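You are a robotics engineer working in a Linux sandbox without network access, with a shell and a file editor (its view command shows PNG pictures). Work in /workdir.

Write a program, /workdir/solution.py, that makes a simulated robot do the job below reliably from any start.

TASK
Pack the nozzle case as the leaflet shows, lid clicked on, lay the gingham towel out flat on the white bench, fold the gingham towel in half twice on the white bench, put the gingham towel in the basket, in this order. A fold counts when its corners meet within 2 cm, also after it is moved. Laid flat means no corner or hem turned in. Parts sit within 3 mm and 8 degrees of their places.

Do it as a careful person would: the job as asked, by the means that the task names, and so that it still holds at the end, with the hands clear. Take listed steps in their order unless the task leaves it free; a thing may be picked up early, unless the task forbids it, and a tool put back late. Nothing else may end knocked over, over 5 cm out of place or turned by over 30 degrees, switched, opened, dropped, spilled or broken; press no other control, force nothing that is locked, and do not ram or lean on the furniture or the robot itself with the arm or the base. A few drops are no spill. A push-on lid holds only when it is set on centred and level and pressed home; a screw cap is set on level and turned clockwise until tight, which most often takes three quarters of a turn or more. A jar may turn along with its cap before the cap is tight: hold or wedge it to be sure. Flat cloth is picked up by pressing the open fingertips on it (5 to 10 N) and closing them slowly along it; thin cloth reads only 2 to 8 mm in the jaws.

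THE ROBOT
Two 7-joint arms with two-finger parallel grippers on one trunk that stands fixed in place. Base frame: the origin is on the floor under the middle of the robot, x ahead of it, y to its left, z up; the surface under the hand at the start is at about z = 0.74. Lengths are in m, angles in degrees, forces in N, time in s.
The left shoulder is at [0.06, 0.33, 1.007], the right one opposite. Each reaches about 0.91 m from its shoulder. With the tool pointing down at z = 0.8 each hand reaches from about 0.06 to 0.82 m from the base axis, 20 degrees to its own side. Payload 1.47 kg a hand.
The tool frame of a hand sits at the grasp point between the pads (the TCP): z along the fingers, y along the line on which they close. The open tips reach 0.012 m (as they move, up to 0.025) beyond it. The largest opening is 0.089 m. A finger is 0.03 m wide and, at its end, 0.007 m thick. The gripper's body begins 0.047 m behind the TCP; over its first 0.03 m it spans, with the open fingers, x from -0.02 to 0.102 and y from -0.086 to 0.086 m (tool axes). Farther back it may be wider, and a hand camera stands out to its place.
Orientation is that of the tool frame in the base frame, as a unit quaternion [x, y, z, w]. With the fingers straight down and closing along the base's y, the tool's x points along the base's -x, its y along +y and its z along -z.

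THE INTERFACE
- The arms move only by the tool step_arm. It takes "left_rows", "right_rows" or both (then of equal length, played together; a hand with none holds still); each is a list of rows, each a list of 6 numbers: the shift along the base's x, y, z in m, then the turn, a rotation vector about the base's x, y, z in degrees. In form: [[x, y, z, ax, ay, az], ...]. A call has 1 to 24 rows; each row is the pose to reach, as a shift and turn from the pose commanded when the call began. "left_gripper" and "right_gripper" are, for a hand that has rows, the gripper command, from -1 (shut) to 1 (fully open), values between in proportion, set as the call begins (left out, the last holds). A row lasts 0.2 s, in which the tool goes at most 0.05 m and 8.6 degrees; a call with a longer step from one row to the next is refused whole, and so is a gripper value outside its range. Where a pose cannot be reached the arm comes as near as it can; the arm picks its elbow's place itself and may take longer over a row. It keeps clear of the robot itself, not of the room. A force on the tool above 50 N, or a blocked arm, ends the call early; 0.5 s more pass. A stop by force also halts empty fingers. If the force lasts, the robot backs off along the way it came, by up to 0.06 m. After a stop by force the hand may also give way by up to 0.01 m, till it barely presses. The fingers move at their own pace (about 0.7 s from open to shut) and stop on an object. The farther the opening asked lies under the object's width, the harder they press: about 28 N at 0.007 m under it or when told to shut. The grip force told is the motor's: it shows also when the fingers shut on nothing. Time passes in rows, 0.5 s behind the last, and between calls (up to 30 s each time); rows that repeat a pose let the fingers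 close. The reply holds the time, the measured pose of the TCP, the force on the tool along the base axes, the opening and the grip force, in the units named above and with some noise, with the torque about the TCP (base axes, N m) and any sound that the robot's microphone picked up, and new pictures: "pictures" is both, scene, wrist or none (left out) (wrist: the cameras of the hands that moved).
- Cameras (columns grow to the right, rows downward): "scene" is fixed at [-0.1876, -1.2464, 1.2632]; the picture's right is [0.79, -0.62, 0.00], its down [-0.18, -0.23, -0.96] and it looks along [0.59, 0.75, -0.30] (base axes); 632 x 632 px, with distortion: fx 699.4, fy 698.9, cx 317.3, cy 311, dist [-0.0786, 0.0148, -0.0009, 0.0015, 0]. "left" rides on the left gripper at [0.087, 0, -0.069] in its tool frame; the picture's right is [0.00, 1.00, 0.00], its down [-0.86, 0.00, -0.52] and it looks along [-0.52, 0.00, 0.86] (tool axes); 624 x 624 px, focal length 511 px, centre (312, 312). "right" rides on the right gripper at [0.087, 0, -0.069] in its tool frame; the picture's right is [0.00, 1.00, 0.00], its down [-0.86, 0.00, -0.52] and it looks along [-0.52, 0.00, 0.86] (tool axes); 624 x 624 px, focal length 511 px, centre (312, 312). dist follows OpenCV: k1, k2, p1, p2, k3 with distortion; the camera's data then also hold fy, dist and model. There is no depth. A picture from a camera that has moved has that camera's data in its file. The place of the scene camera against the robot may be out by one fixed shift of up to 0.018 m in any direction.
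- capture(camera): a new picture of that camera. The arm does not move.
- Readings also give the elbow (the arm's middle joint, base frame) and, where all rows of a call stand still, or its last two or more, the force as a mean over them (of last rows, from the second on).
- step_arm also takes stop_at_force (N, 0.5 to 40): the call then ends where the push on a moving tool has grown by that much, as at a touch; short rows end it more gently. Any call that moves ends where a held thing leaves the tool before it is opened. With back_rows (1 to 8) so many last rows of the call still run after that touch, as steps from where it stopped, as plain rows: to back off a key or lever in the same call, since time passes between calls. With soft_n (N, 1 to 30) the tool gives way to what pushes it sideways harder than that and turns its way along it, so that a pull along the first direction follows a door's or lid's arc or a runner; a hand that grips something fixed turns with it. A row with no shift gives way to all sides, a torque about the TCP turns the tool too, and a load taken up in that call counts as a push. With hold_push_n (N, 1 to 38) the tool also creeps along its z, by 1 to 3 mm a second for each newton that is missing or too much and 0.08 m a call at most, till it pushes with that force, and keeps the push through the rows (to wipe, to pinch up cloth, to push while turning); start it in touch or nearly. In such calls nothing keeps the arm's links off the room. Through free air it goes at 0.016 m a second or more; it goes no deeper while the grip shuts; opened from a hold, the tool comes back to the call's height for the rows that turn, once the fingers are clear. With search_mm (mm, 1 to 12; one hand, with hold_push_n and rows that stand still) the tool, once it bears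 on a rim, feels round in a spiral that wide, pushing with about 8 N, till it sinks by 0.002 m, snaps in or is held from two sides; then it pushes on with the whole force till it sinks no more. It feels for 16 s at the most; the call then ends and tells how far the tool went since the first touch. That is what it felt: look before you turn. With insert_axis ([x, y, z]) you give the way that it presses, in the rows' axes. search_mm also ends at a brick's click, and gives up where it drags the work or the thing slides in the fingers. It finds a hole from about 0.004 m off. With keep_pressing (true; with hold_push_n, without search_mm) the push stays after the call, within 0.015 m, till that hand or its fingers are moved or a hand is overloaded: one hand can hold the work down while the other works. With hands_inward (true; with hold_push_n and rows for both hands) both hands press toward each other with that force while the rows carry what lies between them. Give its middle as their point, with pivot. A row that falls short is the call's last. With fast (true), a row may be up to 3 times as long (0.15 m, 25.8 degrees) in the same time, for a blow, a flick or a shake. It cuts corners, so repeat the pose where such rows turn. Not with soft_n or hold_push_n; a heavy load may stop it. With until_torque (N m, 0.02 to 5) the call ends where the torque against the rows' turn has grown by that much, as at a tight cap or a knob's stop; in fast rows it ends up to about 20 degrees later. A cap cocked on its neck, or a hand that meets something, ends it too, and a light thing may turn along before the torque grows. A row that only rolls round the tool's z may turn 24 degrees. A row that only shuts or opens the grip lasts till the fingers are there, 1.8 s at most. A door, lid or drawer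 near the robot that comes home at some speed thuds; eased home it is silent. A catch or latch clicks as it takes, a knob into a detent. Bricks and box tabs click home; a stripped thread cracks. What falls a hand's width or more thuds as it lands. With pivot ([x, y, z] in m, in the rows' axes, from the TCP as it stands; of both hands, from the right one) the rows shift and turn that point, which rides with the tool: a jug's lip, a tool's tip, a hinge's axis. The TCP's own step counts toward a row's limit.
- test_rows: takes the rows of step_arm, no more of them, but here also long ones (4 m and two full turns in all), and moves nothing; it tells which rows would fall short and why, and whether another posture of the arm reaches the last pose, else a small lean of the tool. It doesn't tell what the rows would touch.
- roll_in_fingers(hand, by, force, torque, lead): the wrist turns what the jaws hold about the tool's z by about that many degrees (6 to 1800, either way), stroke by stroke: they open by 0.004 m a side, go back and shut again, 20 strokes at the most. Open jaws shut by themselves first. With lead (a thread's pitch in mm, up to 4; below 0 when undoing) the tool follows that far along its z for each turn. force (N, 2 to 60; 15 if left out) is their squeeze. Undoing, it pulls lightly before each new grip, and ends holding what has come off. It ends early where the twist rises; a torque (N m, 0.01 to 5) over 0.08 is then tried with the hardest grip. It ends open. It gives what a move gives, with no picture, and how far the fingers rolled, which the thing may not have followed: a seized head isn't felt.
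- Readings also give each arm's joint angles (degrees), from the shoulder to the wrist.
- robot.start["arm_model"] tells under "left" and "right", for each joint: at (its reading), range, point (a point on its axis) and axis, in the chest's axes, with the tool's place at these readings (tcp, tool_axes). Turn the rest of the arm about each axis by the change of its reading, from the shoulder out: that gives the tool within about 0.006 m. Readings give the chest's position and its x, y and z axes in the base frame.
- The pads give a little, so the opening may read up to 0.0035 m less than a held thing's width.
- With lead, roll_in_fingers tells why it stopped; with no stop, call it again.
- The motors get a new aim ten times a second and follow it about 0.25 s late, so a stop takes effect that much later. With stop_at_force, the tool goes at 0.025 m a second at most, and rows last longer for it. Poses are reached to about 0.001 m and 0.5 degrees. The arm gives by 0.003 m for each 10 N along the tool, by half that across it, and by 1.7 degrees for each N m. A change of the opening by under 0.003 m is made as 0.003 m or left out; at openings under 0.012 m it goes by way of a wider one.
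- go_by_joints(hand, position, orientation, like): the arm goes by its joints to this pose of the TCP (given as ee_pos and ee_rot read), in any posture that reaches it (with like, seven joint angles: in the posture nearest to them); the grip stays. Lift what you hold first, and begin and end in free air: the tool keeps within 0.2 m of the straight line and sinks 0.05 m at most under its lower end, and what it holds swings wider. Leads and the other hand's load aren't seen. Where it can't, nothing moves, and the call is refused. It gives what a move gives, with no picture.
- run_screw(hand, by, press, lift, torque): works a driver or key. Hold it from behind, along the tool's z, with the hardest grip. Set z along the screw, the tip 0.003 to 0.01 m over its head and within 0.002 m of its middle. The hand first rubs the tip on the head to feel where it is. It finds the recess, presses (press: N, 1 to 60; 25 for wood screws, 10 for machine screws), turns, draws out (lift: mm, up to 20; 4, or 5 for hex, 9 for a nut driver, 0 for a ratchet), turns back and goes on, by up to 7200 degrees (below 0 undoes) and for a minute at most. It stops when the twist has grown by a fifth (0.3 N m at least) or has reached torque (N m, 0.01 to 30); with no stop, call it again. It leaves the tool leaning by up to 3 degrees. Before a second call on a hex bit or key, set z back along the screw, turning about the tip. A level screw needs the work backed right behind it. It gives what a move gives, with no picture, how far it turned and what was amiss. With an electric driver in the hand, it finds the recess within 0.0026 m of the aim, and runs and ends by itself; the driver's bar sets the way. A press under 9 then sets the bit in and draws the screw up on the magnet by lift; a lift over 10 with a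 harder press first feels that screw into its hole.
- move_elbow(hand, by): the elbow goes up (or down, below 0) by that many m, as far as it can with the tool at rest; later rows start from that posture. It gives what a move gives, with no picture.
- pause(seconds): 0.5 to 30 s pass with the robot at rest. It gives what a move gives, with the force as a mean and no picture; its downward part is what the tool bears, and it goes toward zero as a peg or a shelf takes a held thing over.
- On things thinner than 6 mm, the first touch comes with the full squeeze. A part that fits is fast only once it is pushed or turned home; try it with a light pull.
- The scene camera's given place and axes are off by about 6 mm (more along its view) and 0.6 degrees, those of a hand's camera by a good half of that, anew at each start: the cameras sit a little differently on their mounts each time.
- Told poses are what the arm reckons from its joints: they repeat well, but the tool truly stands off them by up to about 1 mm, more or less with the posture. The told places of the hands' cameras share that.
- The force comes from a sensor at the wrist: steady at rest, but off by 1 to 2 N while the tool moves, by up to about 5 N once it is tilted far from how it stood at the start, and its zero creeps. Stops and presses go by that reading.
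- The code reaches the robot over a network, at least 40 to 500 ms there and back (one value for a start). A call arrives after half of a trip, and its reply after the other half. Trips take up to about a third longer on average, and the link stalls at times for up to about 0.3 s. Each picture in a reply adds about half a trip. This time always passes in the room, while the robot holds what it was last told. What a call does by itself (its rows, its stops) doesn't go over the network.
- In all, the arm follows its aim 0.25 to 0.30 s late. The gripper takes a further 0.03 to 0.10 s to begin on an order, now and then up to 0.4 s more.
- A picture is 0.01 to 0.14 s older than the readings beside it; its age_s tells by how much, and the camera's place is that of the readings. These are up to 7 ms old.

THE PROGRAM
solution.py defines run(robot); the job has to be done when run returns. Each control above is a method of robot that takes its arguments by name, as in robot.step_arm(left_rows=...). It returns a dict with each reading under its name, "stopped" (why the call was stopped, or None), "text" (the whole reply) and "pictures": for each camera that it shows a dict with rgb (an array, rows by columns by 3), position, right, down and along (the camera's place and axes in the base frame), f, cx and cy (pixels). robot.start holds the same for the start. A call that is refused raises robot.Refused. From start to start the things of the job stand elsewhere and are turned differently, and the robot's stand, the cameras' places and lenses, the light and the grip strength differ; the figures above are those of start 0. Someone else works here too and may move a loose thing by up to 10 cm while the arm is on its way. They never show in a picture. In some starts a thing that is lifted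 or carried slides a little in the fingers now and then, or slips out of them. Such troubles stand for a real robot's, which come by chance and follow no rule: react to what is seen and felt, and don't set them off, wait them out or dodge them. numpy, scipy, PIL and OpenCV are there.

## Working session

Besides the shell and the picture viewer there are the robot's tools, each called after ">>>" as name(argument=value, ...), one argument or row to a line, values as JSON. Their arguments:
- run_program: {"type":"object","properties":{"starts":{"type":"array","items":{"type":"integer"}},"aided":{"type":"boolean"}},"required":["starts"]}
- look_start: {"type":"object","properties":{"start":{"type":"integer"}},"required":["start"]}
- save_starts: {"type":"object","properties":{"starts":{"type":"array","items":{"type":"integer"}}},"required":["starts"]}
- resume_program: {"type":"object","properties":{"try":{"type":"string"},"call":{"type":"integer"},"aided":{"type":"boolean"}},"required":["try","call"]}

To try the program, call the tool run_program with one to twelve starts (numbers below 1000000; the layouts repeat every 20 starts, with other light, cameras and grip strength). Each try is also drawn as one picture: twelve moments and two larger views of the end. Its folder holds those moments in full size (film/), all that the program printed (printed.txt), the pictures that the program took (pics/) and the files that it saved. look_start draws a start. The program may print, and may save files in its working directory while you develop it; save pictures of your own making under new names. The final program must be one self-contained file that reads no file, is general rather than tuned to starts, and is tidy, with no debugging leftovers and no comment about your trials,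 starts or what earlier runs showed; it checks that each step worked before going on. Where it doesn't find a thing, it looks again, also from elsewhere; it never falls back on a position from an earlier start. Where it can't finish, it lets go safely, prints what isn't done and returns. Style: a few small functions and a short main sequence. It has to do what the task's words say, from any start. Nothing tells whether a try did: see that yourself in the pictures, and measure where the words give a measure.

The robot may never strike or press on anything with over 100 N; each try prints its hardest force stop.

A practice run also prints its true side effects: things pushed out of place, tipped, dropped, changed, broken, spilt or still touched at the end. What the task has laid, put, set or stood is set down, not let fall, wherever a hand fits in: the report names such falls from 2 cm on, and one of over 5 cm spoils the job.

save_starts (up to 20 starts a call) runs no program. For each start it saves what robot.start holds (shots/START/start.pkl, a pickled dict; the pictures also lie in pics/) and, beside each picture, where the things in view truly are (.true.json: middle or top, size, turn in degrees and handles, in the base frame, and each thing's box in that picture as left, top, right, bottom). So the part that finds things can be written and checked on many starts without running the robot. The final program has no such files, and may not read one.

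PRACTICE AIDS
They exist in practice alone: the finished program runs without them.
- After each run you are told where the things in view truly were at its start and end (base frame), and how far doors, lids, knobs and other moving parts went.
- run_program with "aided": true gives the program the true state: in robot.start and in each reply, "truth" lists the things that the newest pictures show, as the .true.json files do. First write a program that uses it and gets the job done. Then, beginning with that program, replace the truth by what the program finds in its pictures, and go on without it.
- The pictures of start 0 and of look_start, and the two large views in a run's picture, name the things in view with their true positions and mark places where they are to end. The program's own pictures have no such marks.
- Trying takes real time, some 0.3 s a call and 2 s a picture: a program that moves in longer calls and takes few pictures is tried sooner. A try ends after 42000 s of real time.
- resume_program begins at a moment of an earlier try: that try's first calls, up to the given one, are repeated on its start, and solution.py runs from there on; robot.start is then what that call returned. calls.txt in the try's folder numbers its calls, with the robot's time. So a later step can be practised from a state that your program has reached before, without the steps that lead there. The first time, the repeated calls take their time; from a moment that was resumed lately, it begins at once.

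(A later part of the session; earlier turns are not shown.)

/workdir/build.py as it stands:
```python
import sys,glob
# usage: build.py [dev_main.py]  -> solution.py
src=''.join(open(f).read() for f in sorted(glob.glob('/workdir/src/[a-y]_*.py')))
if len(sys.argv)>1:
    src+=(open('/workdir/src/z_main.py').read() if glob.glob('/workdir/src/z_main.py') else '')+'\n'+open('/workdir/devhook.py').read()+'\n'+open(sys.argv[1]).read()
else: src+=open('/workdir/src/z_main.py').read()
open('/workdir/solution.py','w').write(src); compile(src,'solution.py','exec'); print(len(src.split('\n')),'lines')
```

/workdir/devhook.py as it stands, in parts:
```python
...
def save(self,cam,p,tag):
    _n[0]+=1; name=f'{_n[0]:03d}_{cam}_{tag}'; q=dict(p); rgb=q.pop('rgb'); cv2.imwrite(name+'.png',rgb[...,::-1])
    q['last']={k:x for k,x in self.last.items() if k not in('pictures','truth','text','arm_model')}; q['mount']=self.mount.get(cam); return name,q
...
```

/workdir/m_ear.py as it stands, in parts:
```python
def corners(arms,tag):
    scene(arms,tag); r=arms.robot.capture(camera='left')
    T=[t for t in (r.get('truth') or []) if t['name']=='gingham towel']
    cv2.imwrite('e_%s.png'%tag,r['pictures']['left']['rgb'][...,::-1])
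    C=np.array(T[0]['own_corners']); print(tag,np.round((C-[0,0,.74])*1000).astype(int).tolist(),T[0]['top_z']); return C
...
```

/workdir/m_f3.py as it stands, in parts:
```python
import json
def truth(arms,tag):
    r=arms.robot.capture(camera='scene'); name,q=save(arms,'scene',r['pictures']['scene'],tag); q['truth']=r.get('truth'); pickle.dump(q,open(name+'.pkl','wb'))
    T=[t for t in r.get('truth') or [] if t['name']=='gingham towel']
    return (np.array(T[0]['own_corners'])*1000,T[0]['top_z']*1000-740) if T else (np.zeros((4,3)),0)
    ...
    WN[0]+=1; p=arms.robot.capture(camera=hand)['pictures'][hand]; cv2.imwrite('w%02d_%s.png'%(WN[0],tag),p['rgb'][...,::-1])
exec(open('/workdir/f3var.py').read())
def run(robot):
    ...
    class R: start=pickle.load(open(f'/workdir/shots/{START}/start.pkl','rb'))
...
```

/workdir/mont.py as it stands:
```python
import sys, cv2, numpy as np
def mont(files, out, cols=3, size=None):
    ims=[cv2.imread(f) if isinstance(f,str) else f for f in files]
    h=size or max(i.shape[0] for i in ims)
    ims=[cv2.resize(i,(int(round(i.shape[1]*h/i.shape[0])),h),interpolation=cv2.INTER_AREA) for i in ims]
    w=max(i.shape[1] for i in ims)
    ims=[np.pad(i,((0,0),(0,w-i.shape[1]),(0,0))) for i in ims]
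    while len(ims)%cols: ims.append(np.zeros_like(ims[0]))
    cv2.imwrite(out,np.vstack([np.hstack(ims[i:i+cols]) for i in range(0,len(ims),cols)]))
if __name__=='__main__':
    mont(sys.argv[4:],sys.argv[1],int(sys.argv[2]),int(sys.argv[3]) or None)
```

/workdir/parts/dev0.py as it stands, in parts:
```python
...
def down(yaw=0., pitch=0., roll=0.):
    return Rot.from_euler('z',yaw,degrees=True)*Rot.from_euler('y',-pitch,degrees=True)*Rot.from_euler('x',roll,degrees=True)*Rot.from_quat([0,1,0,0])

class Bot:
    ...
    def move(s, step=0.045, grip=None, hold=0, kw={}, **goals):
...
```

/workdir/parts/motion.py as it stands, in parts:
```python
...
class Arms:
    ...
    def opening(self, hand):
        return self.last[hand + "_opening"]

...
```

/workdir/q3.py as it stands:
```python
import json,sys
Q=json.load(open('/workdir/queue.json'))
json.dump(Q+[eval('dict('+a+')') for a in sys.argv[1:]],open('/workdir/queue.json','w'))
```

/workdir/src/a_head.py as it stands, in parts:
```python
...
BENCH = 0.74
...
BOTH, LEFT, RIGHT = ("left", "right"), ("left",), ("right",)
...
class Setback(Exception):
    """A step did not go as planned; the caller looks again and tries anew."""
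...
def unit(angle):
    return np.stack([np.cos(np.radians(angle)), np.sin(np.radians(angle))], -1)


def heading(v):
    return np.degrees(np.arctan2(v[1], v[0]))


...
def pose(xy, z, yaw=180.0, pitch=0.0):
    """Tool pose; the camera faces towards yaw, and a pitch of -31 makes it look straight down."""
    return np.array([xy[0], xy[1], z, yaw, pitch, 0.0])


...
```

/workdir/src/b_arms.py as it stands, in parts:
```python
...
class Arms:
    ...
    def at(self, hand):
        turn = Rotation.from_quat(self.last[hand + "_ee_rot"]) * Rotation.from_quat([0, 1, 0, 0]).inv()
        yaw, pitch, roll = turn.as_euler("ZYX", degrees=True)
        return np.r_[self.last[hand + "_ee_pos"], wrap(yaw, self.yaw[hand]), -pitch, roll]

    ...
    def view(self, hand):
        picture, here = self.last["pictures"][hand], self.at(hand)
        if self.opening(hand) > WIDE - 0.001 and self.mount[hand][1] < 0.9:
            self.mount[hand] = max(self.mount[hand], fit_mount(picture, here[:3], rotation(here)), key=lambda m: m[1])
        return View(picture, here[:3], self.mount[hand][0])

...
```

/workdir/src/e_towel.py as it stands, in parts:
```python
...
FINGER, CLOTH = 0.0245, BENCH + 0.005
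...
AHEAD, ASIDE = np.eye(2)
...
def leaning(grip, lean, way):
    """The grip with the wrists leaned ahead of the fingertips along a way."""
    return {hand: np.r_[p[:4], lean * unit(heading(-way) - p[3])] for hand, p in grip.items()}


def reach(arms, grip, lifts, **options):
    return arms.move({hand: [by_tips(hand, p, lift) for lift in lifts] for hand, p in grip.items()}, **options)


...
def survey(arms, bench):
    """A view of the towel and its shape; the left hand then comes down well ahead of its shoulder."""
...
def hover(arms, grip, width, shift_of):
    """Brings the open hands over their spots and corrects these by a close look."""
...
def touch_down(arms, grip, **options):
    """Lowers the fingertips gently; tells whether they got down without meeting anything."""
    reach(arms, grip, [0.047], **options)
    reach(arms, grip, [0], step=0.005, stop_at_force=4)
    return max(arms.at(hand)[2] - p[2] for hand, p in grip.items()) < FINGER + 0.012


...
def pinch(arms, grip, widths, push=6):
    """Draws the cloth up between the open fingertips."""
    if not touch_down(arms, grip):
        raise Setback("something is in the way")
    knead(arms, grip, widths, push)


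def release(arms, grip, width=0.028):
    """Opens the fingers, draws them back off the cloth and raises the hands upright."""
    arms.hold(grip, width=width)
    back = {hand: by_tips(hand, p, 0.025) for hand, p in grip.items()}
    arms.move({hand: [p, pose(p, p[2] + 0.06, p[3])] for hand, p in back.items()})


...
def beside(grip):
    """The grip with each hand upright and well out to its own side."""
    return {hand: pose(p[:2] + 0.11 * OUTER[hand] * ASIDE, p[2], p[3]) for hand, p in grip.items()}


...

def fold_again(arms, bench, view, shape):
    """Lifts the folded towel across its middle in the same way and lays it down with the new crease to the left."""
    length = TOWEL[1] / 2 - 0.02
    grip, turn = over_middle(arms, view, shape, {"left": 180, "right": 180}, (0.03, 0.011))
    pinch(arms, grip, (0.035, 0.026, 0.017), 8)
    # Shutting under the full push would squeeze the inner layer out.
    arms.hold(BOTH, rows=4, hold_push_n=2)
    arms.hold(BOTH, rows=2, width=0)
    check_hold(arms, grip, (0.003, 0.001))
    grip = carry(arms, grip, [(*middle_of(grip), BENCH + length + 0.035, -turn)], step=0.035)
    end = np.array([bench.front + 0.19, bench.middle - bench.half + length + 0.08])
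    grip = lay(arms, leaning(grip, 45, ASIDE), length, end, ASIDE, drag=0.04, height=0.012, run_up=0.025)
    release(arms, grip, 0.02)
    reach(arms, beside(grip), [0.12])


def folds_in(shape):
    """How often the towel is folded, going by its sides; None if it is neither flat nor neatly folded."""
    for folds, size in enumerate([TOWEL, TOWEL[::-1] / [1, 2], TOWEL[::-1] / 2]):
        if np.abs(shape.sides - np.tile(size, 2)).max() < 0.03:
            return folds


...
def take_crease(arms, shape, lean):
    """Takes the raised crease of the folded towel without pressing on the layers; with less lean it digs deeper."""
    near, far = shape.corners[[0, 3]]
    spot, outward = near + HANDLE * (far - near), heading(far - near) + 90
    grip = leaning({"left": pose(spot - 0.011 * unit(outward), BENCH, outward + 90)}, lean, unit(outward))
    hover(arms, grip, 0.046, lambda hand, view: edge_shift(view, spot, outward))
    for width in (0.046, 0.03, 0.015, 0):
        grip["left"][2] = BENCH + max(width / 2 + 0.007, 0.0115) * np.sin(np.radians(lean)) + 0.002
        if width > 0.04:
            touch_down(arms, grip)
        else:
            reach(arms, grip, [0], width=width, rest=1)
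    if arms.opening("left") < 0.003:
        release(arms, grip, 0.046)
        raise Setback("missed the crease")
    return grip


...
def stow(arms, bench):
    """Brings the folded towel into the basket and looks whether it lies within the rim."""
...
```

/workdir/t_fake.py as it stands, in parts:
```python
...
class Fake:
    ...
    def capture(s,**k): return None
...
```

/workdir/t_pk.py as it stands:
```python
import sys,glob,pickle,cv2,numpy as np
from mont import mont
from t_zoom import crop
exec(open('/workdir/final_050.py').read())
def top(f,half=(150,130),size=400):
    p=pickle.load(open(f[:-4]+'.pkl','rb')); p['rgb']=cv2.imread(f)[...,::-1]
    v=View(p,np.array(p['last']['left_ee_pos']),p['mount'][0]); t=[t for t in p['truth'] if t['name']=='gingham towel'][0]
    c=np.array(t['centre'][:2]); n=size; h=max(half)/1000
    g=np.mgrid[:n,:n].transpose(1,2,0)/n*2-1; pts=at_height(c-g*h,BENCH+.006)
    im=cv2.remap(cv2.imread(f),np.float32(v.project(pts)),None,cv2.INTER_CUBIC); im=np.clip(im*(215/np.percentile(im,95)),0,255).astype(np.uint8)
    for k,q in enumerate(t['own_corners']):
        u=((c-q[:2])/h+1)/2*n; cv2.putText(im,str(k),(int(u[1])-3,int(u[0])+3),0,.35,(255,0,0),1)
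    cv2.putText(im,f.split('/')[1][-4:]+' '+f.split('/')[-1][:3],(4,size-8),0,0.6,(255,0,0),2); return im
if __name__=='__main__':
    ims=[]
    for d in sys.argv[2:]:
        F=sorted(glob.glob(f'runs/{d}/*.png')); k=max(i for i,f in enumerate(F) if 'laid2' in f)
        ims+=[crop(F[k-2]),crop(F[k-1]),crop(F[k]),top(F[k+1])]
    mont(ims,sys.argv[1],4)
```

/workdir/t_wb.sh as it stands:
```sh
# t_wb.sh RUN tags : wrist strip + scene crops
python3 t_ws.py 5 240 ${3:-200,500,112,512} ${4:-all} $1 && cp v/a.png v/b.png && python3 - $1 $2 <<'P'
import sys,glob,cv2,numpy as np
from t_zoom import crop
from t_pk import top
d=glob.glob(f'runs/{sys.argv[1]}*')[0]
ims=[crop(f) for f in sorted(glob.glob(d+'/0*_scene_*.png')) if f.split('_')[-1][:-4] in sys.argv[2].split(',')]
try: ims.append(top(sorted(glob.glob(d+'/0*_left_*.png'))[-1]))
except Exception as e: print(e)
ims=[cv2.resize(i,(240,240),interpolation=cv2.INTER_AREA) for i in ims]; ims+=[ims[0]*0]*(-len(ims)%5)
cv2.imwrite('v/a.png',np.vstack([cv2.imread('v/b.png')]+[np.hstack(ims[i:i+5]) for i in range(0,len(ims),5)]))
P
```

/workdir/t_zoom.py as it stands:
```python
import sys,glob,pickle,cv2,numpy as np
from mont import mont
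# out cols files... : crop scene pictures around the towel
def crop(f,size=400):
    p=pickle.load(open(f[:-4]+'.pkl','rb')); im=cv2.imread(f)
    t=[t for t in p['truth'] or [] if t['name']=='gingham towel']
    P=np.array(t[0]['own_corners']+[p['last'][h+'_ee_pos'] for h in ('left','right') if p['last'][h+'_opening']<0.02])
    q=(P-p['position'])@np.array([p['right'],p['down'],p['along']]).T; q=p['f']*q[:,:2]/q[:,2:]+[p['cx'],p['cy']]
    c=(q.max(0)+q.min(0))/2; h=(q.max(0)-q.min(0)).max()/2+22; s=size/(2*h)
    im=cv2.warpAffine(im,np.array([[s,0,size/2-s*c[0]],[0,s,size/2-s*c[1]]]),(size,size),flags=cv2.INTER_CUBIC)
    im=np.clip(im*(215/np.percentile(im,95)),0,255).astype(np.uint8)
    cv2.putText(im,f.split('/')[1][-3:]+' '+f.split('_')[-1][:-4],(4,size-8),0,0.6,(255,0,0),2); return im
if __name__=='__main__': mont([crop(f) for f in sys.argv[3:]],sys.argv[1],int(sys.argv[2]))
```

```bash
cd /workdir && cp -r src src_bak_060 && python3 - <<'E'
s=open('src/e_towel.py').read()
a=s.index('def fold_again'); b=s.index('def folds_in')
new='''P = dict(th=35, ph=20, e=0.028, deep=0.0, yl=0, yz=0.005, up=0.13, lean=30, inY=0.012, inX=0.012, hz=0.012, sz=0.014, L=0.014)


def take_side(arms, shape):
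    """Pinches the left end of the crease and raises it, so that the other hand can take both corners by their faces."""
    near, far = shape.corners[[0, 3]]
    turn, length = heading(far - near), shape.sides[3] - P["L"]
    crease = {"right": pose(near + 0.017 * unit(turn - 45), CLOTH, 360 + turn)}
    arms.move({"left": pose(far + 0.08 * ASIDE, 0.95), **beside({"right": crease["right"] + [0, 0, 0.17, 0, 0, 0]})})
    hover(arms, crease, 0.04, lambda _, view: corner_shift(view, near, turn + 135, BENCH + 0.008))
    pinch(arms, crease, (0.028, 0.016, 0))
    if arms.opening("right") < 0.002:
        raise Setback("missed the crease")
    for swing in (P["ph"], 30, 40):
        along, (back, up) = unit(turn + swing), length * unit(P["th"])
        crease = leaning({"right": pose(far - back * along, BENCH + up - 0.005, 360 + turn + swing)}, 20, unit(turn - 110))
        reach(arms, crease, [0], step=0.03)
        corner = far + 0.014 * unit(turn + 140)
        grip = {"left": pose(corner - P["e"] * along - P["deep"] * unit(turn + swing + 90), BENCH + P["yz"], 180 + turn + swing)}
        grip = leaning(grip, P["yl"], unit(turn + swing + 90))
        hover(arms, grip, 0.06, lambda _, view: corner_shift(view, corner, turn + 45, BENCH + 0.005))
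        touch_down(arms, grip)
        for width in (0.04, 0.02, 0):
            reach(arms, grip, [0], width=width, rest=width == 0)
        if arms.opening("left") > 0.002:
            return grip["left"][:2]
        reach(arms, grip, [0, 0, 0.08], width=0.06)
    raise Setback("missed a layer of the towel")


def fold_again(arms, bench, view, shape):
    """Turns the left half of the folded towel over like a page, sets it on the right corners and strokes it down."""
    def over(spot, turn, left, up, lean=(0, 0)):
        ends = {"left": (spot + P["inY"] * unit(turn + 90), 180), "right": (spot + P["inX"] * unit(turn + 90) - gap * unit(turn), 360)}
        grip = {hand: pose(end + left * unit(turn + 90), BENCH + up, yaw + turn) for hand, (end, yaw) in ends.items()}
        return {hand: leaning(grip, angle, unit(turn - 90))[hand] for hand, angle in zip(BOTH, lean)}
    gap, turn = shape.sides[3] - 0.041, heading(shape.corners[3] - shape.corners[0])
    spot = take_side(arms, shape)
    reach(arms, over(spot, turn, -0.025, P["up"], (0, 20)), [0], step=0.025)
    far = spot + 0.026 * unit(turn) - 0.218 * unit(turn + 90)
    near = far - shape.sides[1] * unit(turn)
    reach(arms, over(far - 0.026 * unit(turn), turn, 0.1, 0.1, (0, 15)), [0], step=0.025)
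    reach(arms, over(far - 0.026 * unit(turn), turn, 0.055, 0.065, (0, 10)), [0], step=0.025)
    arms.hold(BOTH, pictures="wrist")
    shifts = [corner_shift(arms.view("left"), far, turn - 45, BENCH + 0.004),
              corner_shift(arms.view("right"), near, turn - 135, BENCH + 0.008)]
    if any(shift is None for shift in shifts):
        raise Setback("the towel is not where it was seen")
    far, near = far + shifts[0], near + shifts[1]
    turn = heading(far - near)
    spot, lean = far - 0.026 * unit(turn), (P["lean"],) * 2
    reach(arms, over(spot, turn, 0.03, 0.04, lean), [0], step=0.025)
    reach(arms, over(spot, turn, 0, P["hz"], lean), [0], step=0.015)
    arms.hold(BOTH, rows=2, width=0.02)
    reach(arms, over(spot, turn, -0.04, P["sz"], lean), [0], step=0.012)
    reach(arms, over(spot, turn, -0.04, 0.11), [0])
    reach(arms, beside(over(spot, turn, 0, 0.13)), [0])


'''
open('src/e_towel.py','w').write(s[:a]+new+s[b:])
E
cat > flipdev.py <<'E'
def truth(arms,tag):
    r=arms.robot.capture(camera='scene'); name,q=save(arms,'scene',r['pictures']['scene'],tag); q['truth']=r.get('truth'); pickle.dump(q,open(name+'.pkl','wb'))
    T=[t for t in r.get('truth') or [] if t['name']=='gingham towel']
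    return (np.array(T[0]['own_corners'])*1000,T[0]['top_z']*1000-740) if T else (np.zeros((4,3)),0)
OUT=[print]
def tell(arms,tag):
    C,top=truth(arms,tag); R=(C-C.mean(0)).round().astype(int)
    OUT[0](tag,'%.0f/%.0f'%tuple(max(np.linalg.norm((a-b)[:k]) for a in C for b in C) for k in (2,3)),'y',*R[:,1],'x',*R[:,0],'z',*(C[:,2]-740).round().astype(int),'t%.0f'%top,'o',*['%.1f'%(arms.opening(h)*1000) for h in BOTH])
WN=[0]
def snap(arms,tag,hand='left'):
    WN[0]+=1; p=arms.robot.capture(camera=hand)['pictures'][hand]; q=dict(p); cv2.imwrite('w%02d_%s.png'%(WN[0],tag),q.pop('rgb')[...,::-1]); q['tcp']=arms.at(hand); q['mount']=arms.mount[hand]; pickle.dump(q,open('w%02d_%s.pk'%(WN[0],tag),'wb'))
ARMS=[None]; INFLIP=[0]
_cs=corner_shift
def corner_shift(close,corner,outward,*z):
    r=_cs(close,corner,outward,*z)
    if INFLIP[0]:
        C,_=truth(ARMS[0],'x'); seen=(corner+(0 if r is None else r))*1000; near=C[np.argsort(np.linalg.norm(C[:,:2]-seen,axis=1))[:2],:2]
        WN[0]+=1; cv2.imwrite('w%02d_see.png'%WN[0],close.rgb[...,::-1]); pickle.dump((close.__dict__|{'rgb':close.rgb.astype('uint8'),'grey':None},corner,outward,z),open('w%02d_see.pk'%WN[0],'wb'))
        SEEN.append('(%s|%s)'%('None' if r is None else '%.0f,%.0f'%tuple(r*1000),'%.0f,%.0f'%tuple(seen-near.mean(0)) if np.linalg.norm(seen-near.mean(0))<60 else ''))
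    return r
SEEN=[]
_ts=take_side
def take_side(arms,shape):
    r=_ts(arms,shape); snap(arms,'shut'); C,_=truth(arms,'shut'); C=C[np.argsort(np.linalg.norm(C[:,:2]-r*1000,axis=1))[:2]]
    OUT[0]('shut',*['%.0f,%.0f,%.0f'%tuple(c-np.r_[r*1000,740]) for c in C[np.argsort(-C[:,2])]],'o',*['%.1f'%(arms.opening(h)*1000) for h in BOTH]); return r
_fa=fold_again
def fold_again(arms,bench,view,shape):
    ARMS[0]=arms; INFLIP[0]=1; SEEN.clear(); tell(arms,'once')
    _hold=arms.hold
    def hold(hands,*a,**k):
        if k.get('width')==.02: OUT[0]('lean',*['%.0f/%.0f'%tuple(arms.at(h)[4:]) for h in BOTH]); snap(arms,'placed'); snap(arms,'placedX','right')
        return _hold(hands,*a,**k)
    arms.hold=hold
    try: _fa(arms,bench,view,shape)
    finally: INFLIP[0]=0; del arms.hold; OUT[0]('seen',*SEEN)
    tell(arms,'laid')
E
cat > f3var.py <<'E'
def experiment(arms,bench,v):
    P.update({k:x for k,x in v.items() if k in P})
    fold_again(arms,bench,*survey(arms,bench))
    if v.get('stow'): stow(arms,bench); tell(arms,'basket')
    else: survey(arms,bench)
E
python3 - <<'E'
s=open('/workdir/m_f3.py').read()
a=s.index('def truth'); b=s.index("exec(open('/workdir/f3var")
open('/workdir/m_f3.py','w').write(s[:a]+"exec(open('/workdir/flipdev.py').read())\n"+s[b:])
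E
python3 build.py m_f3.py && python3 q3.py "bench=(.35,.0115,.255),stow=1" "bench=(.35,.0115,.255),lean=0,yl=10,yz=.004"
```

```text
1186 lines
```

>>> resume_program(
  try="060_start1312",
  call=319,
  aided=true,
)

```text
start 1312: the program ran to its end; ended at 615 s after 66 calls; force stops 0; side effects: none; picture: runs/077_start1312/film.png
truly, at the start (base frame, m): nozzle case middle [0.605, -0.347, 0.76], turned -91.0 degrees; large piping nozzle middle [0.521, -0.281, 0.764], turned -91.0 degrees; large piping nozzle middle [0.455, -0.323, 0.764], turned -91.0 degrees; large piping nozzle middle [0.52, -0.367, 0.764], turned -91.0 degrees; large piping nozzle middle [0.454, -0.409, 0.764], turned -91.0 degrees; small piping nozzle middle [0.456, -0.28, 0.759], turned -91.0 degrees; small piping nozzle middle [0.52, -0.324, 0.759], turned -91.0 degrees; small piping nozzle middle [0.455, -0.366, 0.759], turned -91.0 degrees; small piping nozzle middle [0.519, -0.41, 0.759], turned -91.0 degrees; nozzle case lid middle [0.69, -0.348, 0.769], turned -91.0 degrees; gingham towel middle [0.554, -0.027, 0.762], its own corners [[0.541, -0.003, 0.741], [0.623, -0.15, 0.745], [0.474, -0.132, 0.741], [0.517, 0.143, 0.761]], 21% lying open; white bench top [0.696, -0.005, 0.74], turned -90.0 degrees; basket top [0.534, 0.402, 0.745], turned -83.0 degrees; draining tray middle [0.565, -0.346, 0.744], turned -91.0 degrees
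truly, at the end (base frame, m): nozzle case middle [0.612, -0.346, 0.76], turned -92.0 degrees; large piping nozzle middle [0.625, -0.291, 0.776], turned -92.0 degrees; large piping nozzle middle [0.623, -0.366, 0.776], turned -89.0 degrees; large piping nozzle middle [0.624, -0.327, 0.776], turned -90.0 degrees; large piping nozzle middle [0.622, -0.401, 0.776], turned -89.0 degrees; small piping nozzle middle [0.597, -0.364, 0.771], turned -89.0 degrees; small piping nozzle middle [0.598, -0.327, 0.771], turned -89.0 degrees; small piping nozzle middle [0.596, -0.4, 0.771], turned -100.0 degrees; small piping nozzle middle [0.6, -0.29, 0.771], turned -91.0 degrees; nozzle case lid middle [0.612, -0.346, 0.776], turned -92.0 degrees; gingham towel middle [0.528, 0.382, 0.754], its own corners [[0.644, 0.318, 0.752], [0.637, 0.332, 0.76], [0.61, 0.307, 0.746], [0.617, 0.315, 0.746]], 22% lying open; white bench top [0.696, -0.005, 0.74], turned -90.0 degrees; basket top [0.534, 0.402, 0.745], turned -83.0 degrees; draining tray middle [0.562, -0.346, 0.744], turned -91.0 degrees; basket middle [0.534, 0.402, 0.762], turned -83.0 degrees
{'bench': [0.35, 0.0115, 0.255], 'stow': 1}
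once 315/315 y 156 158 -157 -157 x 4 3 -5 -3 z 2 1 1 7 t12 o 88.8 88.8
[ WARN:0@23.159] global loadsave.cpp:1063 imwrite_ Unsupported depth image for selected encoder is fallbacked to CV_8U.
shut 28,8,16 21,7,7 o 3.2 7.3
lean -8/-25 0/30
seen (-7,-1|) (1,-0|3,-1) (-3,-9|2,3) (-6,3|)
laid 19/19 y -9 9 0 1 x -4 2 -2 2 z 11 7 1 6 t22 o 20.0 20.0
basket 37/39 y 0 14 -11 -3 x 17 10 -17 -10 z 12 20 6 6 t44 o 88.8 88.8
```

```bash
cd /workdir && ls runs/077*/ | tr '\n' ' ' | cut -c1-900; cat t_ws.py; sh t_wb.sh 077 shut,laid,basket 130,560,26,598
```

```text
001_left_overview.pkl 001_left_overview.png 002_scene_once.pkl 002_scene_once.png 003_scene_x.pkl 003_scene_x.png 004_scene_x.pkl 004_scene_x.png 005_scene_shut.pkl 005_scene_shut.png 006_scene_x.pkl 006_scene_x.png 007_scene_x.pkl 007_scene_x.png 008_scene_laid.pkl 008_scene_laid.png 009_left_look_around.pkl 009_left_look_around.png 010_left_overview.pkl 010_left_overview.png 011_left_look_around.pkl 011_left_look_around.png 012_scene_basket.pkl 012_scene_basket.png calls.txt film film.png log.txt pics printed.txt solution.py w01_see.pk w01_see.png w02_see.pk w02_see.png w03_shut.pk w03_shut.png w04_see.pk w04_see.png w05_see.pk w05_see.png w06_placed.pk w06_placed.png w07_placedX.pk w07_placedX.png 
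import sys,glob,cv2,numpy as np
from mont import mont
# t_ws.py cols size y0,y1,x0,x1 tags RUN... : wrist crops
y0,y1,x0,x1=map(int,sys.argv[3].split(',')); ims=[]
for d in sys.argv[5:]:
    for f in sorted(glob.glob(f'runs/{d}*/w*.png')):
        if sys.argv[4]=='all' or f.split('_')[-1][:-4] in sys.argv[4].split(','):
            im=cv2.imread(f); g=215/np.percentile(im[y0:y1,x0:x1],97); im=np.clip(im[y0:y1,x0:x1]*g,0,255).astype(np.uint8); im=cv2.resize(im,None,fx=2,fy=2,interpolation=cv2.INTER_CUBIC)
            cv2.putText(im,f.split('/')[1][-4:]+f.split('/')[-1][3:-4],(4,24),0,.8,(255,80,0),2); ims.append(im)
cols,size=int(sys.argv[1]),int(sys.argv[2]); h=int(size*(y1-y0)/(x1-x0))
ims=[cv2.resize(i,(size,h),interpolation=cv2.INTER_AREA) for i in ims]; ims+=[ims[0]*0]*(-len(ims)%cols)
cv2.imwrite('v/a.png',np.vstack([np.hstack(ims[i:i+cols]) for i in range(0,len(ims),cols)]))
```

View /workdir/v/a.png

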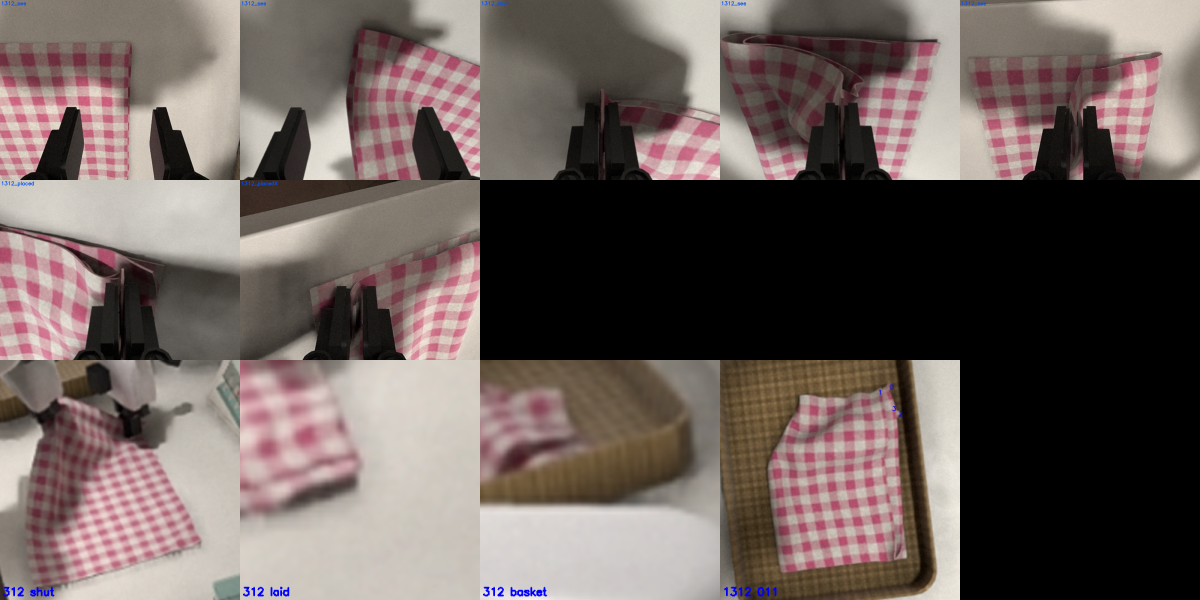

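```bash
cd /workdir && ls runs/077*/film runs/077*/pics | tr '\n' ' ' | cut -c1-600; echo; tail -32 runs/077*/log.txt | grep -v TRUE | cut -c1-150; cat t_pk.py t_zoom.py; python3 - <<'E'
import cv2,glob,numpy as np
from t_pk import top
d=glob.glob('runs/077*')[0]
ims=[cv2.resize(top(d+'/010_left_overview.png'),(400,400)),cv2.resize(top(glob.glob('runs/076*')[0]+'/014_left_overview.png'),(400,400)),cv2.resize(top(d+'/011_left_look_around.png'),(400,400))]
cv2.imwrite('v/a.png',np.hstack(ims))
E
```

```text
runs/077_start1312/film: 00_508s.png 01_519s.png 02_531s.png 03_548s.png 04_556s.png 05_562s.png 06_562s.png 07_562s.png 08_572s.png 09_603s.png 10_615s.png 11_615s.png  runs/077_start1312/pics: 371_left.json 371_left.png 373_scene.json 373_scene.png 377_right.json 377_right.png 378_scene.json 378_scene.png 387_left.json 387_left.png 388_scene.json 388_scene.png 394_left.json 394_left.png 395_scene.json 395_scene.png 399_left.json 399_left.png 399_right.json 399_right.png 400_scene.json 400_scene.png 401_scene.json 401_scene.png 404_left.json 404_left.png 405_right.json 405_right.png 410_scene

    554.3 l[0.6028, 0.1492, 0.7694]y199 F[0.6, 0.3, 0.2] o20.0 e[0.26, 0.27, 1.22] w0.020  
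    555.9 l[0.6025, 0.1489, 0.7699]y199 F[0.6, 0.2, 0.2] o3.2 e[0.26, 0.27, 1.22] w0.000  
    558.1 l[0.6021, 0.1365, 0.8945]y179 F[0.4, 0.1, -0.4] o3.2 e[0.22, 0.28, 1.25] r[0.4073, 0.1322, 0.8932]y359 F[0.0, 0.3, -0.5] o7.3 e[0.16, -0.24,
    559.5 l[0.6006, 0.0431, 0.8642]y178 F[0.3, 0.1, -0.3] o3.2 e[0.24, 0.25, 1.22] r[0.4048, 0.0412, 0.8642]y359 F[-0.2, 0.3, -0.1] o7.3 e[0.14, -0.27
    560.8 l[0.5984, -0.0027, 0.8302]y179 F[0.0, 0.2, 0.0] o3.2 e[0.26, 0.22, 1.2] r[0.4036, -0.0013, 0.8279]y359 F[0.3, 0.3, 0.0] o7.3 e[0.14, -0.27, 
    564.0 l[0.5941, -0.0463, 0.8013]y175 F[0.3, 0.2, -0.2] o3.2 e[0.26, 0.14, 1.12] r[0.4021, -0.0325, 0.8018]y356 F[0.1, 0.4, 0.1] o7.3 e[0.19, -0.36
    565.4 l[0.5914, -0.0737, 0.7742]y176 F[0.5, 0.4, -0.3] o3.2 e[0.26, 0.12, 1.09] r[0.3999, -0.0625, 0.7735]y356 F[0.3, 0.0, -0.1] o7.3 e[0.21, -0.3
    567.3 l[0.5914, -0.0737, 0.7742]y176 F[0.7, 0.7, -0.1] o20.0 e[0.26, 0.12, 1.09] r[0.3994, -0.0621, 0.7736]y356 F[0.0, 0.6, 0.1] o20.0 e[0.21, -0.
    568.8 l[0.5871, -0.1126, 0.7758]y176 F[0.7, 0.1, -0.6] o20.0 e[0.25, 0.12, 1.09] r[0.3972, -0.1023, 0.7743]y356 F[0.0, -0.1, -0.2] o20.0 e[0.2, -0
    570.6 l[0.5922, -0.105, 0.876]y176 F[1.0, 0.1, -0.2] o20.0 e[0.27, 0.18, 1.15] r[0.3984, -0.0898, 0.8749]y356 F[-0.1, 0.5, -0.5] o20.0 e[0.11, -0.
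    572.2 l[0.5948, 0.0458, 0.8937]y176 F[0.8, 0.5, 0.0] o20.0 e[0.24, 0.25, 1.23] r[0.4003, -0.1602, 0.8943]y356 F[-0.2, 0.2, 0.1] o20.0 e[0.1, -0.42
    573.8 l[0.5947, 0.0452, 0.8934]y176 F[0.6, 0.5, 0.0] o88.8 e[0.24, 0.25, 1.23] w0.089  
    576.4 l[0.4808, 0.4017, 1.1558]y180 F[0.4, 0.3, -0.4] o88.8 e[-0.06, 0.35, 1.28]   
LOOK 009_left_look_around t= 577.2 real=210 mountq 1.00
    583.9 l[0.4213, 0.0118, 1.1964]y180 F[0.4, 0.2, -0.2] o88.8 e[0.0, 0.3, 1.3] r[0.4697, -0.4491, 0.9204]y180 F[-0.3, 0.5, 0.2] o88.8 e[0.08, -0.38,
LOOK 010_left_overview t= 589.5 real=220 mountq 1.00
    591.7 l[0.5499, 0.161, 0.9506]y180 F[0.8, 0.0, 0.2] o88.8 e[0.16, 0.29, 1.29]   
    593.0 l[0.5051, 0.0917, 0.8374]y176 F[0.4, 0.2, -0.3] o45.6 e[0.17, 0.28, 1.28] w0.046  
    594.8 l[0.5032, 0.0833, 0.8196]y176 F[-0.1, -0.1, 0.0] o45.6 e[0.18, 0.28, 1.27]   
    597.4 l[0.5031, 0.0687, 0.7749]y176 F[0.3, 0.3, -0.1] o45.6 e[0.21, 0.26, 1.25]  {'stop_at_force': 4} 
    598.4 l[0.5026, 0.0677, 0.7728]y176 F[0.3, 0.2, 0.1] o29.7 e[0.21, 0.26, 1.25] w0.030  
    599.5 l[0.5033, 0.068, 0.7699]y176 F[0.6, 0.2, 0.2] o14.9 e[0.21, 0.26, 1.25] w0.015  
    600.6 l[0.5026, 0.0682, 0.7692]y176 F[0.7, 0.3, 0.3] o12.4 e[0.21, 0.26, 1.25] w0.000  
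    603.1 l[0.5528, 0.1736, 0.7945]y187 F[0.5, -0.1, -0.2] o12.4 e[0.21, 0.25, 1.25]   
    607.8 l[0.5187, 0.4571, 0.7793]y187 F[0.6, -0.5, 0.3] o12.4 e[0.21, 0.32, 1.26]   
    608.8 l[0.5185, 0.4571, 0.7792]y187 F[0.4, 0.1, 0.1] o28.4 e[0.21, 0.32, 1.26] w0.028  
    610.0 l[0.5178, 0.4562, 0.8644]y187 F[0.3, -0.1, -0.5] o28.4 e[0.16, 0.33, 1.29]   
    611.5 l[0.5181, 0.4564, 0.8645]y187 F[0.4, 0.2, -0.2] o88.8 e[0.16, 0.33, 1.29] w0.089  
    613.5 l[0.482, 0.4012, 1.1561]y180 F[0.4, 0.2, -0.4] o88.8 e[-0.06, 0.38, 1.28]   
LOOK 011_left_look_around t= 614.4 real=283 mountq 1.00
import sys,glob,pickle,cv2,numpy as np
from mont import mont
from t_zoom import crop
exec(open('/workdir/final_050.py').read())
def top(f,half=(150,130),size=400):
    p=pickle.load(open(f[:-4]+'.pkl','rb')); p['rgb']=cv2.imread(f)[...,::-1]
    v=View(p,np.array(p['last']['left_ee_pos']),p['mount'][0]); t=[t for t in p['truth'] if t['name']=='gingham towel'][0]
    c=np.array(t['centre'][:2]); n=size; h=max(half)/1000
    g=np.mgrid[:n,:n].transpose(1,2,0)/n*2-1; pts=at_height(c-g*h,BENCH+.006)
    im=cv2.remap(cv2.imread(f),np.float32(v.project(pts)),None,cv2.INTER_CUBIC); im=np.clip(im*(215/np.percentile(im,95)),0,255).astype(np.uint8)
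    for k,q in enumerate(t['own_corners']):
        u=((c-q[:2])/h+1)/2*n; cv2.putText(im,str(k),(int(u[1])-3,int(u[0])+3),0,.35,(255,0,0),1)
    cv2.putText(im,f.split('/')[1][-4:]+' '+f.split('/')[-1][:3],(4,size-8),0,0.6,(255,0,0),2); return im
if __name__=='__main__':
    ims=[]
    for d in sys.argv[2:]:
        F=sorted(glob.glob(f'runs/{d}/*.png')); k=max(i for i,f in enumerate(F) if 'laid2' in f)
        ims+=[crop(F[k-2]),crop(F[k-1]),crop(F[k]),top(F[k+1])]
    mont(ims,sys.argv[1],4)
import sys,glob,pickle,cv2,numpy as np
from mont import mont
# out cols files... : crop scene pictures around the towel
def crop(f,size=400):
    p=pickle.load(open(f[:-4]+'.pkl','rb')); im=cv2.imread(f)
    t=[t for t in p['truth'] or [] if t['name']=='gingham towel']
    P=np.array(t[0]['own_corners']+[p['last'][h+'_ee_pos'] for h in ('left','right') if p['last'][h+'_opening']<0.02])
    q=(P-p['position'])@np.array([p['right'],p['down'],p['along']]).T; q=p['f']*q[:,:2]/q[:,2:]+[p['cx'],p['cy']]
    c=(q.max(0)+q.min(0))/2; h=(q.max(0)-q.min(0)).max()/2+22; s=size/(2*h)
    im=cv2.warpAffine(im,np.array([[s,0,size/2-s*c[0]],[0,s,size/2-s*c[1]]]),(size,size),flags=cv2.INTER_CUBIC)
    im=np.clip(im*(215/np.percentile(im,95)),0,255).astype(np.uint8)
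    cv2.putText(im,f.split('/')[1][-3:]+' '+f.split('_')[-1][:-4],(4,size-8),0,0.6,(255,0,0),2); return im
if __name__=='__main__': mont([crop(f) for f in sys.argv[3:]],sys.argv[1],int(sys.argv[2]))
```

View /workdir/v/a.png

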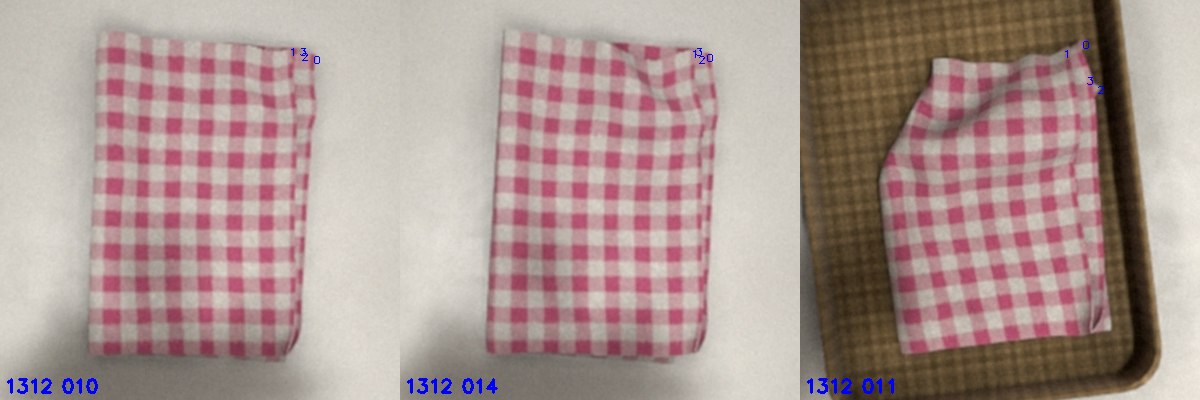

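```bash
cd /workdir
python3 - <<'E'
s=open('src/e_towel.py').read()
s=s.replace('''        touch_down(arms, grip)
        for width in (0.04, 0.02, 0):
            reach(arms, grip, [0], width=width, rest=width == 0)
        if arms''','''        scoop(arms, grip, P["yl"], (0.05, 0.03, 0.015, 0), P["yz"])
        if arms''').replace('hover(arms, grip, 0.06, lambda','hover(arms, grip, 0.05, lambda').replace('[0, 0, 0.08], width=0.06','[0, 0, 0.08], width=0.05').replace('yz=0.005','yz=0.002')
s=s.replace('''def release(''','''def scoop(arms, grip, lean, widths, clear=0.002):
    """Shuts the leaned left hand with its lower fingertip just clear of the bench, so that it gets under an edge."""
    for width in widths:
        grip["left"][2] = BENCH + max(width / 2 + 0.007, 0.0115) * np.sin(np.radians(lean)) + clear
        if width == widths[0]:
            touch_down(arms, grip)
        else:
            reach(arms, grip, [0], width=width, rest=1)


def release(''')
s=s.replace('''    for width in (0.046, 0.03, 0.015, 0):
        grip["left"][2] = BENCH + max(width / 2 + 0.007, 0.0115) * np.sin(np.radians(lean)) + 0.002
        if width > 0.04:
            touch_down(arms, grip)
        else:
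            reach(arms, grip, [0], width=width, rest=1)
    if arms.opening("left") < 0.003''','''    scoop(arms, grip, lean, (0.046, 0.03, 0.015, 0), P["cz"])
    if arms.opening("left") < 0.003''').replace('spot - 0.011 * unit(outward), BENCH, outward','spot - P["ci"] * unit(outward), BENCH, outward').replace('L=0.014)','L=0.014, cz=0.002, ci=0.011)')
open('src/e_towel.py','w').write(s)
E
cat >> flipdev.py <<'E'
FILM=[0]
_carry0=carry
def carry(arms,grip,stops,**o):
    if not FILM[0]: return _carry0(arms,grip,stops,**o)
    snap(arms,'c')
    for s in stops:
        mid=np.mean(list(grip.values()),0)[:3]
        if len(stops)==4 and s is not stops[-1]: grip=_carry0(arms,grip,[(*(mid+s[:3])/2,0)],**o); truth(arms,'carry'); snap(arms,'c')
        grip=_carry0(arms,grip,[s],**o); truth(arms,'carry')
    return grip
_tc=take_crease
def take_crease(arms,*a):
    r=_tc(arms,*a); OUT[0]('crease o %.1f'%(arms.opening('left')*1000)); return r
E
sed -i 's/close.rgb\[...,::-1\]); pickle/close.rgb[...,::-1].astype("uint8")); pickle/' flipdev.py
cat > f3var.py <<'E'
def experiment(arms,bench,v):
    P.update({k:x for k,x in v.items() if k in P}); FILM[0]=v.get('film')
    fold_again(arms,bench,*survey(arms,bench))
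    if v.get('stow'): stow(arms,bench); tell(arms,'basket')
E
python3 build.py m_f3.py && B="bench=(.35,.0115,.255)" && python3 q3.py "$B,yl=30,stow=1,film=1,ci=.007,cz=.004" "$B,yl=30,deep=-.005,e=.034,lean=0" "$B,yl=0,deep=-.006,yz=.005,th=45,ph=30"
```

```text
1189 lines
```

>>> resume_program(
  try="060_start1312",
  call=319,
  aided=true,
)

```text
start 1312: the program ran to its end; ended at 570 s after 42 calls; force stops 0; side effects: none; picture: runs/078_start1312/film.png
truly, at the start (base frame, m): nozzle case middle [0.605, -0.347, 0.76], turned -91.0 degrees; large piping nozzle middle [0.521, -0.281, 0.764], turned -91.0 degrees; large piping nozzle middle [0.455, -0.323, 0.764], turned -91.0 degrees; large piping nozzle middle [0.52, -0.367, 0.764], turned -91.0 degrees; large piping nozzle middle [0.454, -0.409, 0.764], turned -91.0 degrees; small piping nozzle middle [0.456, -0.28, 0.759], turned -91.0 degrees; small piping nozzle middle [0.52, -0.324, 0.759], turned -91.0 degrees; small piping nozzle middle [0.455, -0.366, 0.759], turned -91.0 degrees; small piping nozzle middle [0.519, -0.41, 0.759], turned -91.0 degrees; nozzle case lid middle [0.69, -0.348, 0.769], turned -91.0 degrees; gingham towel middle [0.554, -0.027, 0.762], its own corners [[0.541, -0.003, 0.741], [0.623, -0.15, 0.745], [0.474, -0.132, 0.741], [0.517, 0.143, 0.761]], 21% lying open; white bench top [0.696, -0.005, 0.74], turned -90.0 degrees; basket top [0.534, 0.402, 0.745], turned -83.0 degrees; draining tray middle [0.565, -0.346, 0.744], turned -91.0 degrees
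truly, at the end (base frame, m): nozzle case middle [0.612, -0.346, 0.76], turned -92.0 degrees; large piping nozzle middle [0.625, -0.291, 0.776], turned -92.0 degrees; large piping nozzle middle [0.623, -0.366, 0.776], turned -89.0 degrees; large piping nozzle middle [0.624, -0.327, 0.776], turned -90.0 degrees; large piping nozzle middle [0.622, -0.401, 0.776], turned -89.0 degrees; small piping nozzle middle [0.597, -0.364, 0.771], turned -89.0 degrees; small piping nozzle middle [0.598, -0.327, 0.771], turned -89.0 degrees; small piping nozzle middle [0.596, -0.4, 0.771], turned -100.0 degrees; small piping nozzle middle [0.6, -0.29, 0.771], turned -91.0 degrees; nozzle case lid middle [0.612, -0.346, 0.776], turned -92.0 degrees; gingham towel middle [0.504, -0.013, 0.745], its own corners [[0.606, -0.105, 0.743], [0.617, -0.081, 0.751], [0.609, -0.089, 0.741], [0.613, -0.088, 0.745]], 27% lying open; white bench top [0.696, -0.005, 0.74], turned -90.0 degrees; basket top [0.534, 0.402, 0.745], turned -83.0 degrees; nozzle leaflet middle [0.863, -0.004, 0.873], turned -85.0 degrees; draining tray middle [0.562, -0.346, 0.744], turned -91.0 degrees; basket middle [0.534, 0.402, 0.762], turned -83.0 degrees
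{'bench': [0.35, 0.0115, 0.255], 'lean': 0, 'yl': 10, 'yz': 0.004}
once 315/315 y 156 158 -157 -157 x 4 3 -5 -3 z 2 1 1 7 t12 o 88.8 88.8
shut 29,12,17 23,8,7 o 2.7 6.7
lean -0/-0 0/-0
seen (-6,-1|) (-2,-1|2,-1) (-5,-11|2,4) (-6,1|)
laid 26/28 y -14 10 2 3 x -5 6 -2 2 z 3 11 1 5 t21 o 19.7 19.7
```

>>> resume_program(
  try="060_start1312",
  call=319,
  aided=true,
)

```text
start 1312: the program ran to its end; ended at 562 s after 33 calls; force stops 0; side effects: nz towel is still touched; picture: runs/079_start1312/film.png
truly, at the start (base frame, m): nozzle case middle [0.605, -0.347, 0.76], turned -91.0 degrees; large piping nozzle middle [0.521, -0.281, 0.764], turned -91.0 degrees; large piping nozzle middle [0.455, -0.323, 0.764], turned -91.0 degrees; large piping nozzle middle [0.52, -0.367, 0.764], turned -91.0 degrees; large piping nozzle middle [0.454, -0.409, 0.764], turned -91.0 degrees; small piping nozzle middle [0.456, -0.28, 0.759], turned -91.0 degrees; small piping nozzle middle [0.52, -0.324, 0.759], turned -91.0 degrees; small piping nozzle middle [0.455, -0.366, 0.759], turned -91.0 degrees; small piping nozzle middle [0.519, -0.41, 0.759], turned -91.0 degrees; nozzle case lid middle [0.69, -0.348, 0.769], turned -91.0 degrees; gingham towel middle [0.554, -0.027, 0.762], its own corners [[0.541, -0.003, 0.741], [0.623, -0.15, 0.745], [0.474, -0.132, 0.741], [0.517, 0.143, 0.761]], 21% lying open; white bench top [0.696, -0.005, 0.74], turned -90.0 degrees; basket top [0.534, 0.402, 0.745], turned -83.0 degrees; draining tray middle [0.565, -0.346, 0.744], turned -91.0 degrees
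truly, at the end (base frame, m): nozzle case middle [0.612, -0.346, 0.76], turned -92.0 degrees; large piping nozzle middle [0.625, -0.291, 0.776], turned -92.0 degrees; large piping nozzle middle [0.623, -0.366, 0.776], turned -89.0 degrees; large piping nozzle middle [0.624, -0.327, 0.776], turned -90.0 degrees; large piping nozzle middle [0.622, -0.401, 0.776], turned -89.0 degrees; small piping nozzle middle [0.597, -0.364, 0.771], turned -89.0 degrees; small piping nozzle middle [0.598, -0.327, 0.771], turned -89.0 degrees; small piping nozzle middle [0.596, -0.4, 0.771], turned -100.0 degrees; small piping nozzle middle [0.6, -0.29, 0.771], turned -91.0 degrees; nozzle case lid middle [0.612, -0.346, 0.776], turned -92.0 degrees; gingham towel middle [0.501, 0.012, 0.754], its own corners [[0.627, 0.002, 0.802], [0.626, 0.003, 0.799], [0.6, -0.094, 0.741], [0.602, -0.093, 0.747]], 29% lying open; white bench top [0.696, -0.005, 0.74], turned -90.0 degrees; basket top [0.534, 0.402, 0.745], turned -83.0 degrees; nozzle leaflet middle [0.863, -0.004, 0.873], turned -85.0 degrees; draining tray middle [0.562, -0.346, 0.744], turned -91.0 degrees; basket middle [0.534, 0.402, 0.762], turned -83.0 degrees
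{'bench': [0.35, 0.0115, 0.255], 'yl': 30, 'stow': 1, 'film': 1, 'ci': 0.007, 'cz': 0.004}
once 315/315 y 156 158 -157 -157 x 4 3 -5 -3 z 2 1 1 7 t12 o 88.8 88.8
shut 25,7,2 23,5,1 o 3.2 4.1
seen (-6,0|) (2,6|1,3) (None|23,31) (-22,-9|)
SETBACK the towel is not where it was seen
```

>>> resume_program(
  try="060_start1312",
  call=319,
  aided=true,
)

```text
start 1312: the program ran to its end; ended at 560 s after 33 calls; force stops 0; side effects: nz towel is still touched; picture: runs/080_start1312/film.png
truly, at the start (base frame, m): nozzle case middle [0.605, -0.347, 0.76], turned -91.0 degrees; large piping nozzle middle [0.521, -0.281, 0.764], turned -91.0 degrees; large piping nozzle middle [0.455, -0.323, 0.764], turned -91.0 degrees; large piping nozzle middle [0.52, -0.367, 0.764], turned -91.0 degrees; large piping nozzle middle [0.454, -0.409, 0.764], turned -91.0 degrees; small piping nozzle middle [0.456, -0.28, 0.759], turned -91.0 degrees; small piping nozzle middle [0.52, -0.324, 0.759], turned -91.0 degrees; small piping nozzle middle [0.455, -0.366, 0.759], turned -91.0 degrees; small piping nozzle middle [0.519, -0.41, 0.759], turned -91.0 degrees; nozzle case lid middle [0.69, -0.348, 0.769], turned -91.0 degrees; gingham towel middle [0.554, -0.027, 0.762], its own corners [[0.541, -0.003, 0.741], [0.623, -0.15, 0.745], [0.474, -0.132, 0.741], [0.517, 0.143, 0.761]], 21% lying open; white bench top [0.696, -0.005, 0.74], turned -90.0 degrees; basket top [0.534, 0.402, 0.745], turned -83.0 degrees; draining tray middle [0.565, -0.346, 0.744], turned -91.0 degrees
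truly, at the end (base frame, m): nozzle case middle [0.612, -0.346, 0.76], turned -92.0 degrees; large piping nozzle middle [0.625, -0.291, 0.776], turned -92.0 degrees; large piping nozzle middle [0.623, -0.366, 0.776], turned -89.0 degrees; large piping nozzle middle [0.624, -0.327, 0.776], turned -90.0 degrees; large piping nozzle middle [0.622, -0.401, 0.776], turned -89.0 degrees; small piping nozzle middle [0.597, -0.364, 0.771], turned -89.0 degrees; small piping nozzle middle [0.598, -0.327, 0.771], turned -89.0 degrees; small piping nozzle middle [0.596, -0.4, 0.771], turned -100.0 degrees; small piping nozzle middle [0.6, -0.29, 0.771], turned -91.0 degrees; nozzle case lid middle [0.612, -0.346, 0.776], turned -92.0 degrees; gingham towel middle [0.497, 0.013, 0.755], its own corners [[0.621, 0.003, 0.804], [0.616, 0.008, 0.799], [0.6, -0.088, 0.741], [0.602, -0.088, 0.747]], 28% lying open; white bench top [0.696, -0.005, 0.74], turned -90.0 degrees; basket top [0.534, 0.402, 0.745], turned -83.0 degrees; nozzle leaflet middle [0.863, -0.004, 0.873], turned -85.0 degrees; draining tray middle [0.562, -0.346, 0.744], turned -91.0 degrees; basket middle [0.534, 0.402, 0.762], turned -83.0 degrees
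{'bench': [0.35, 0.0115, 0.255], 'yl': 30, 'deep': -0.005, 'e': 0.034, 'lean': 0}
once 315/315 y 156 158 -157 -157 x 4 3 -5 -3 z 2 1 1 7 t12 o 88.8 88.8
shut 29,10,7 23,10,2 o 2.7 7.3
seen (-6,-0|) (-0,1|0,1) (None|14,24) (-15,-9|)
SETBACK the towel is not where it was seen
```

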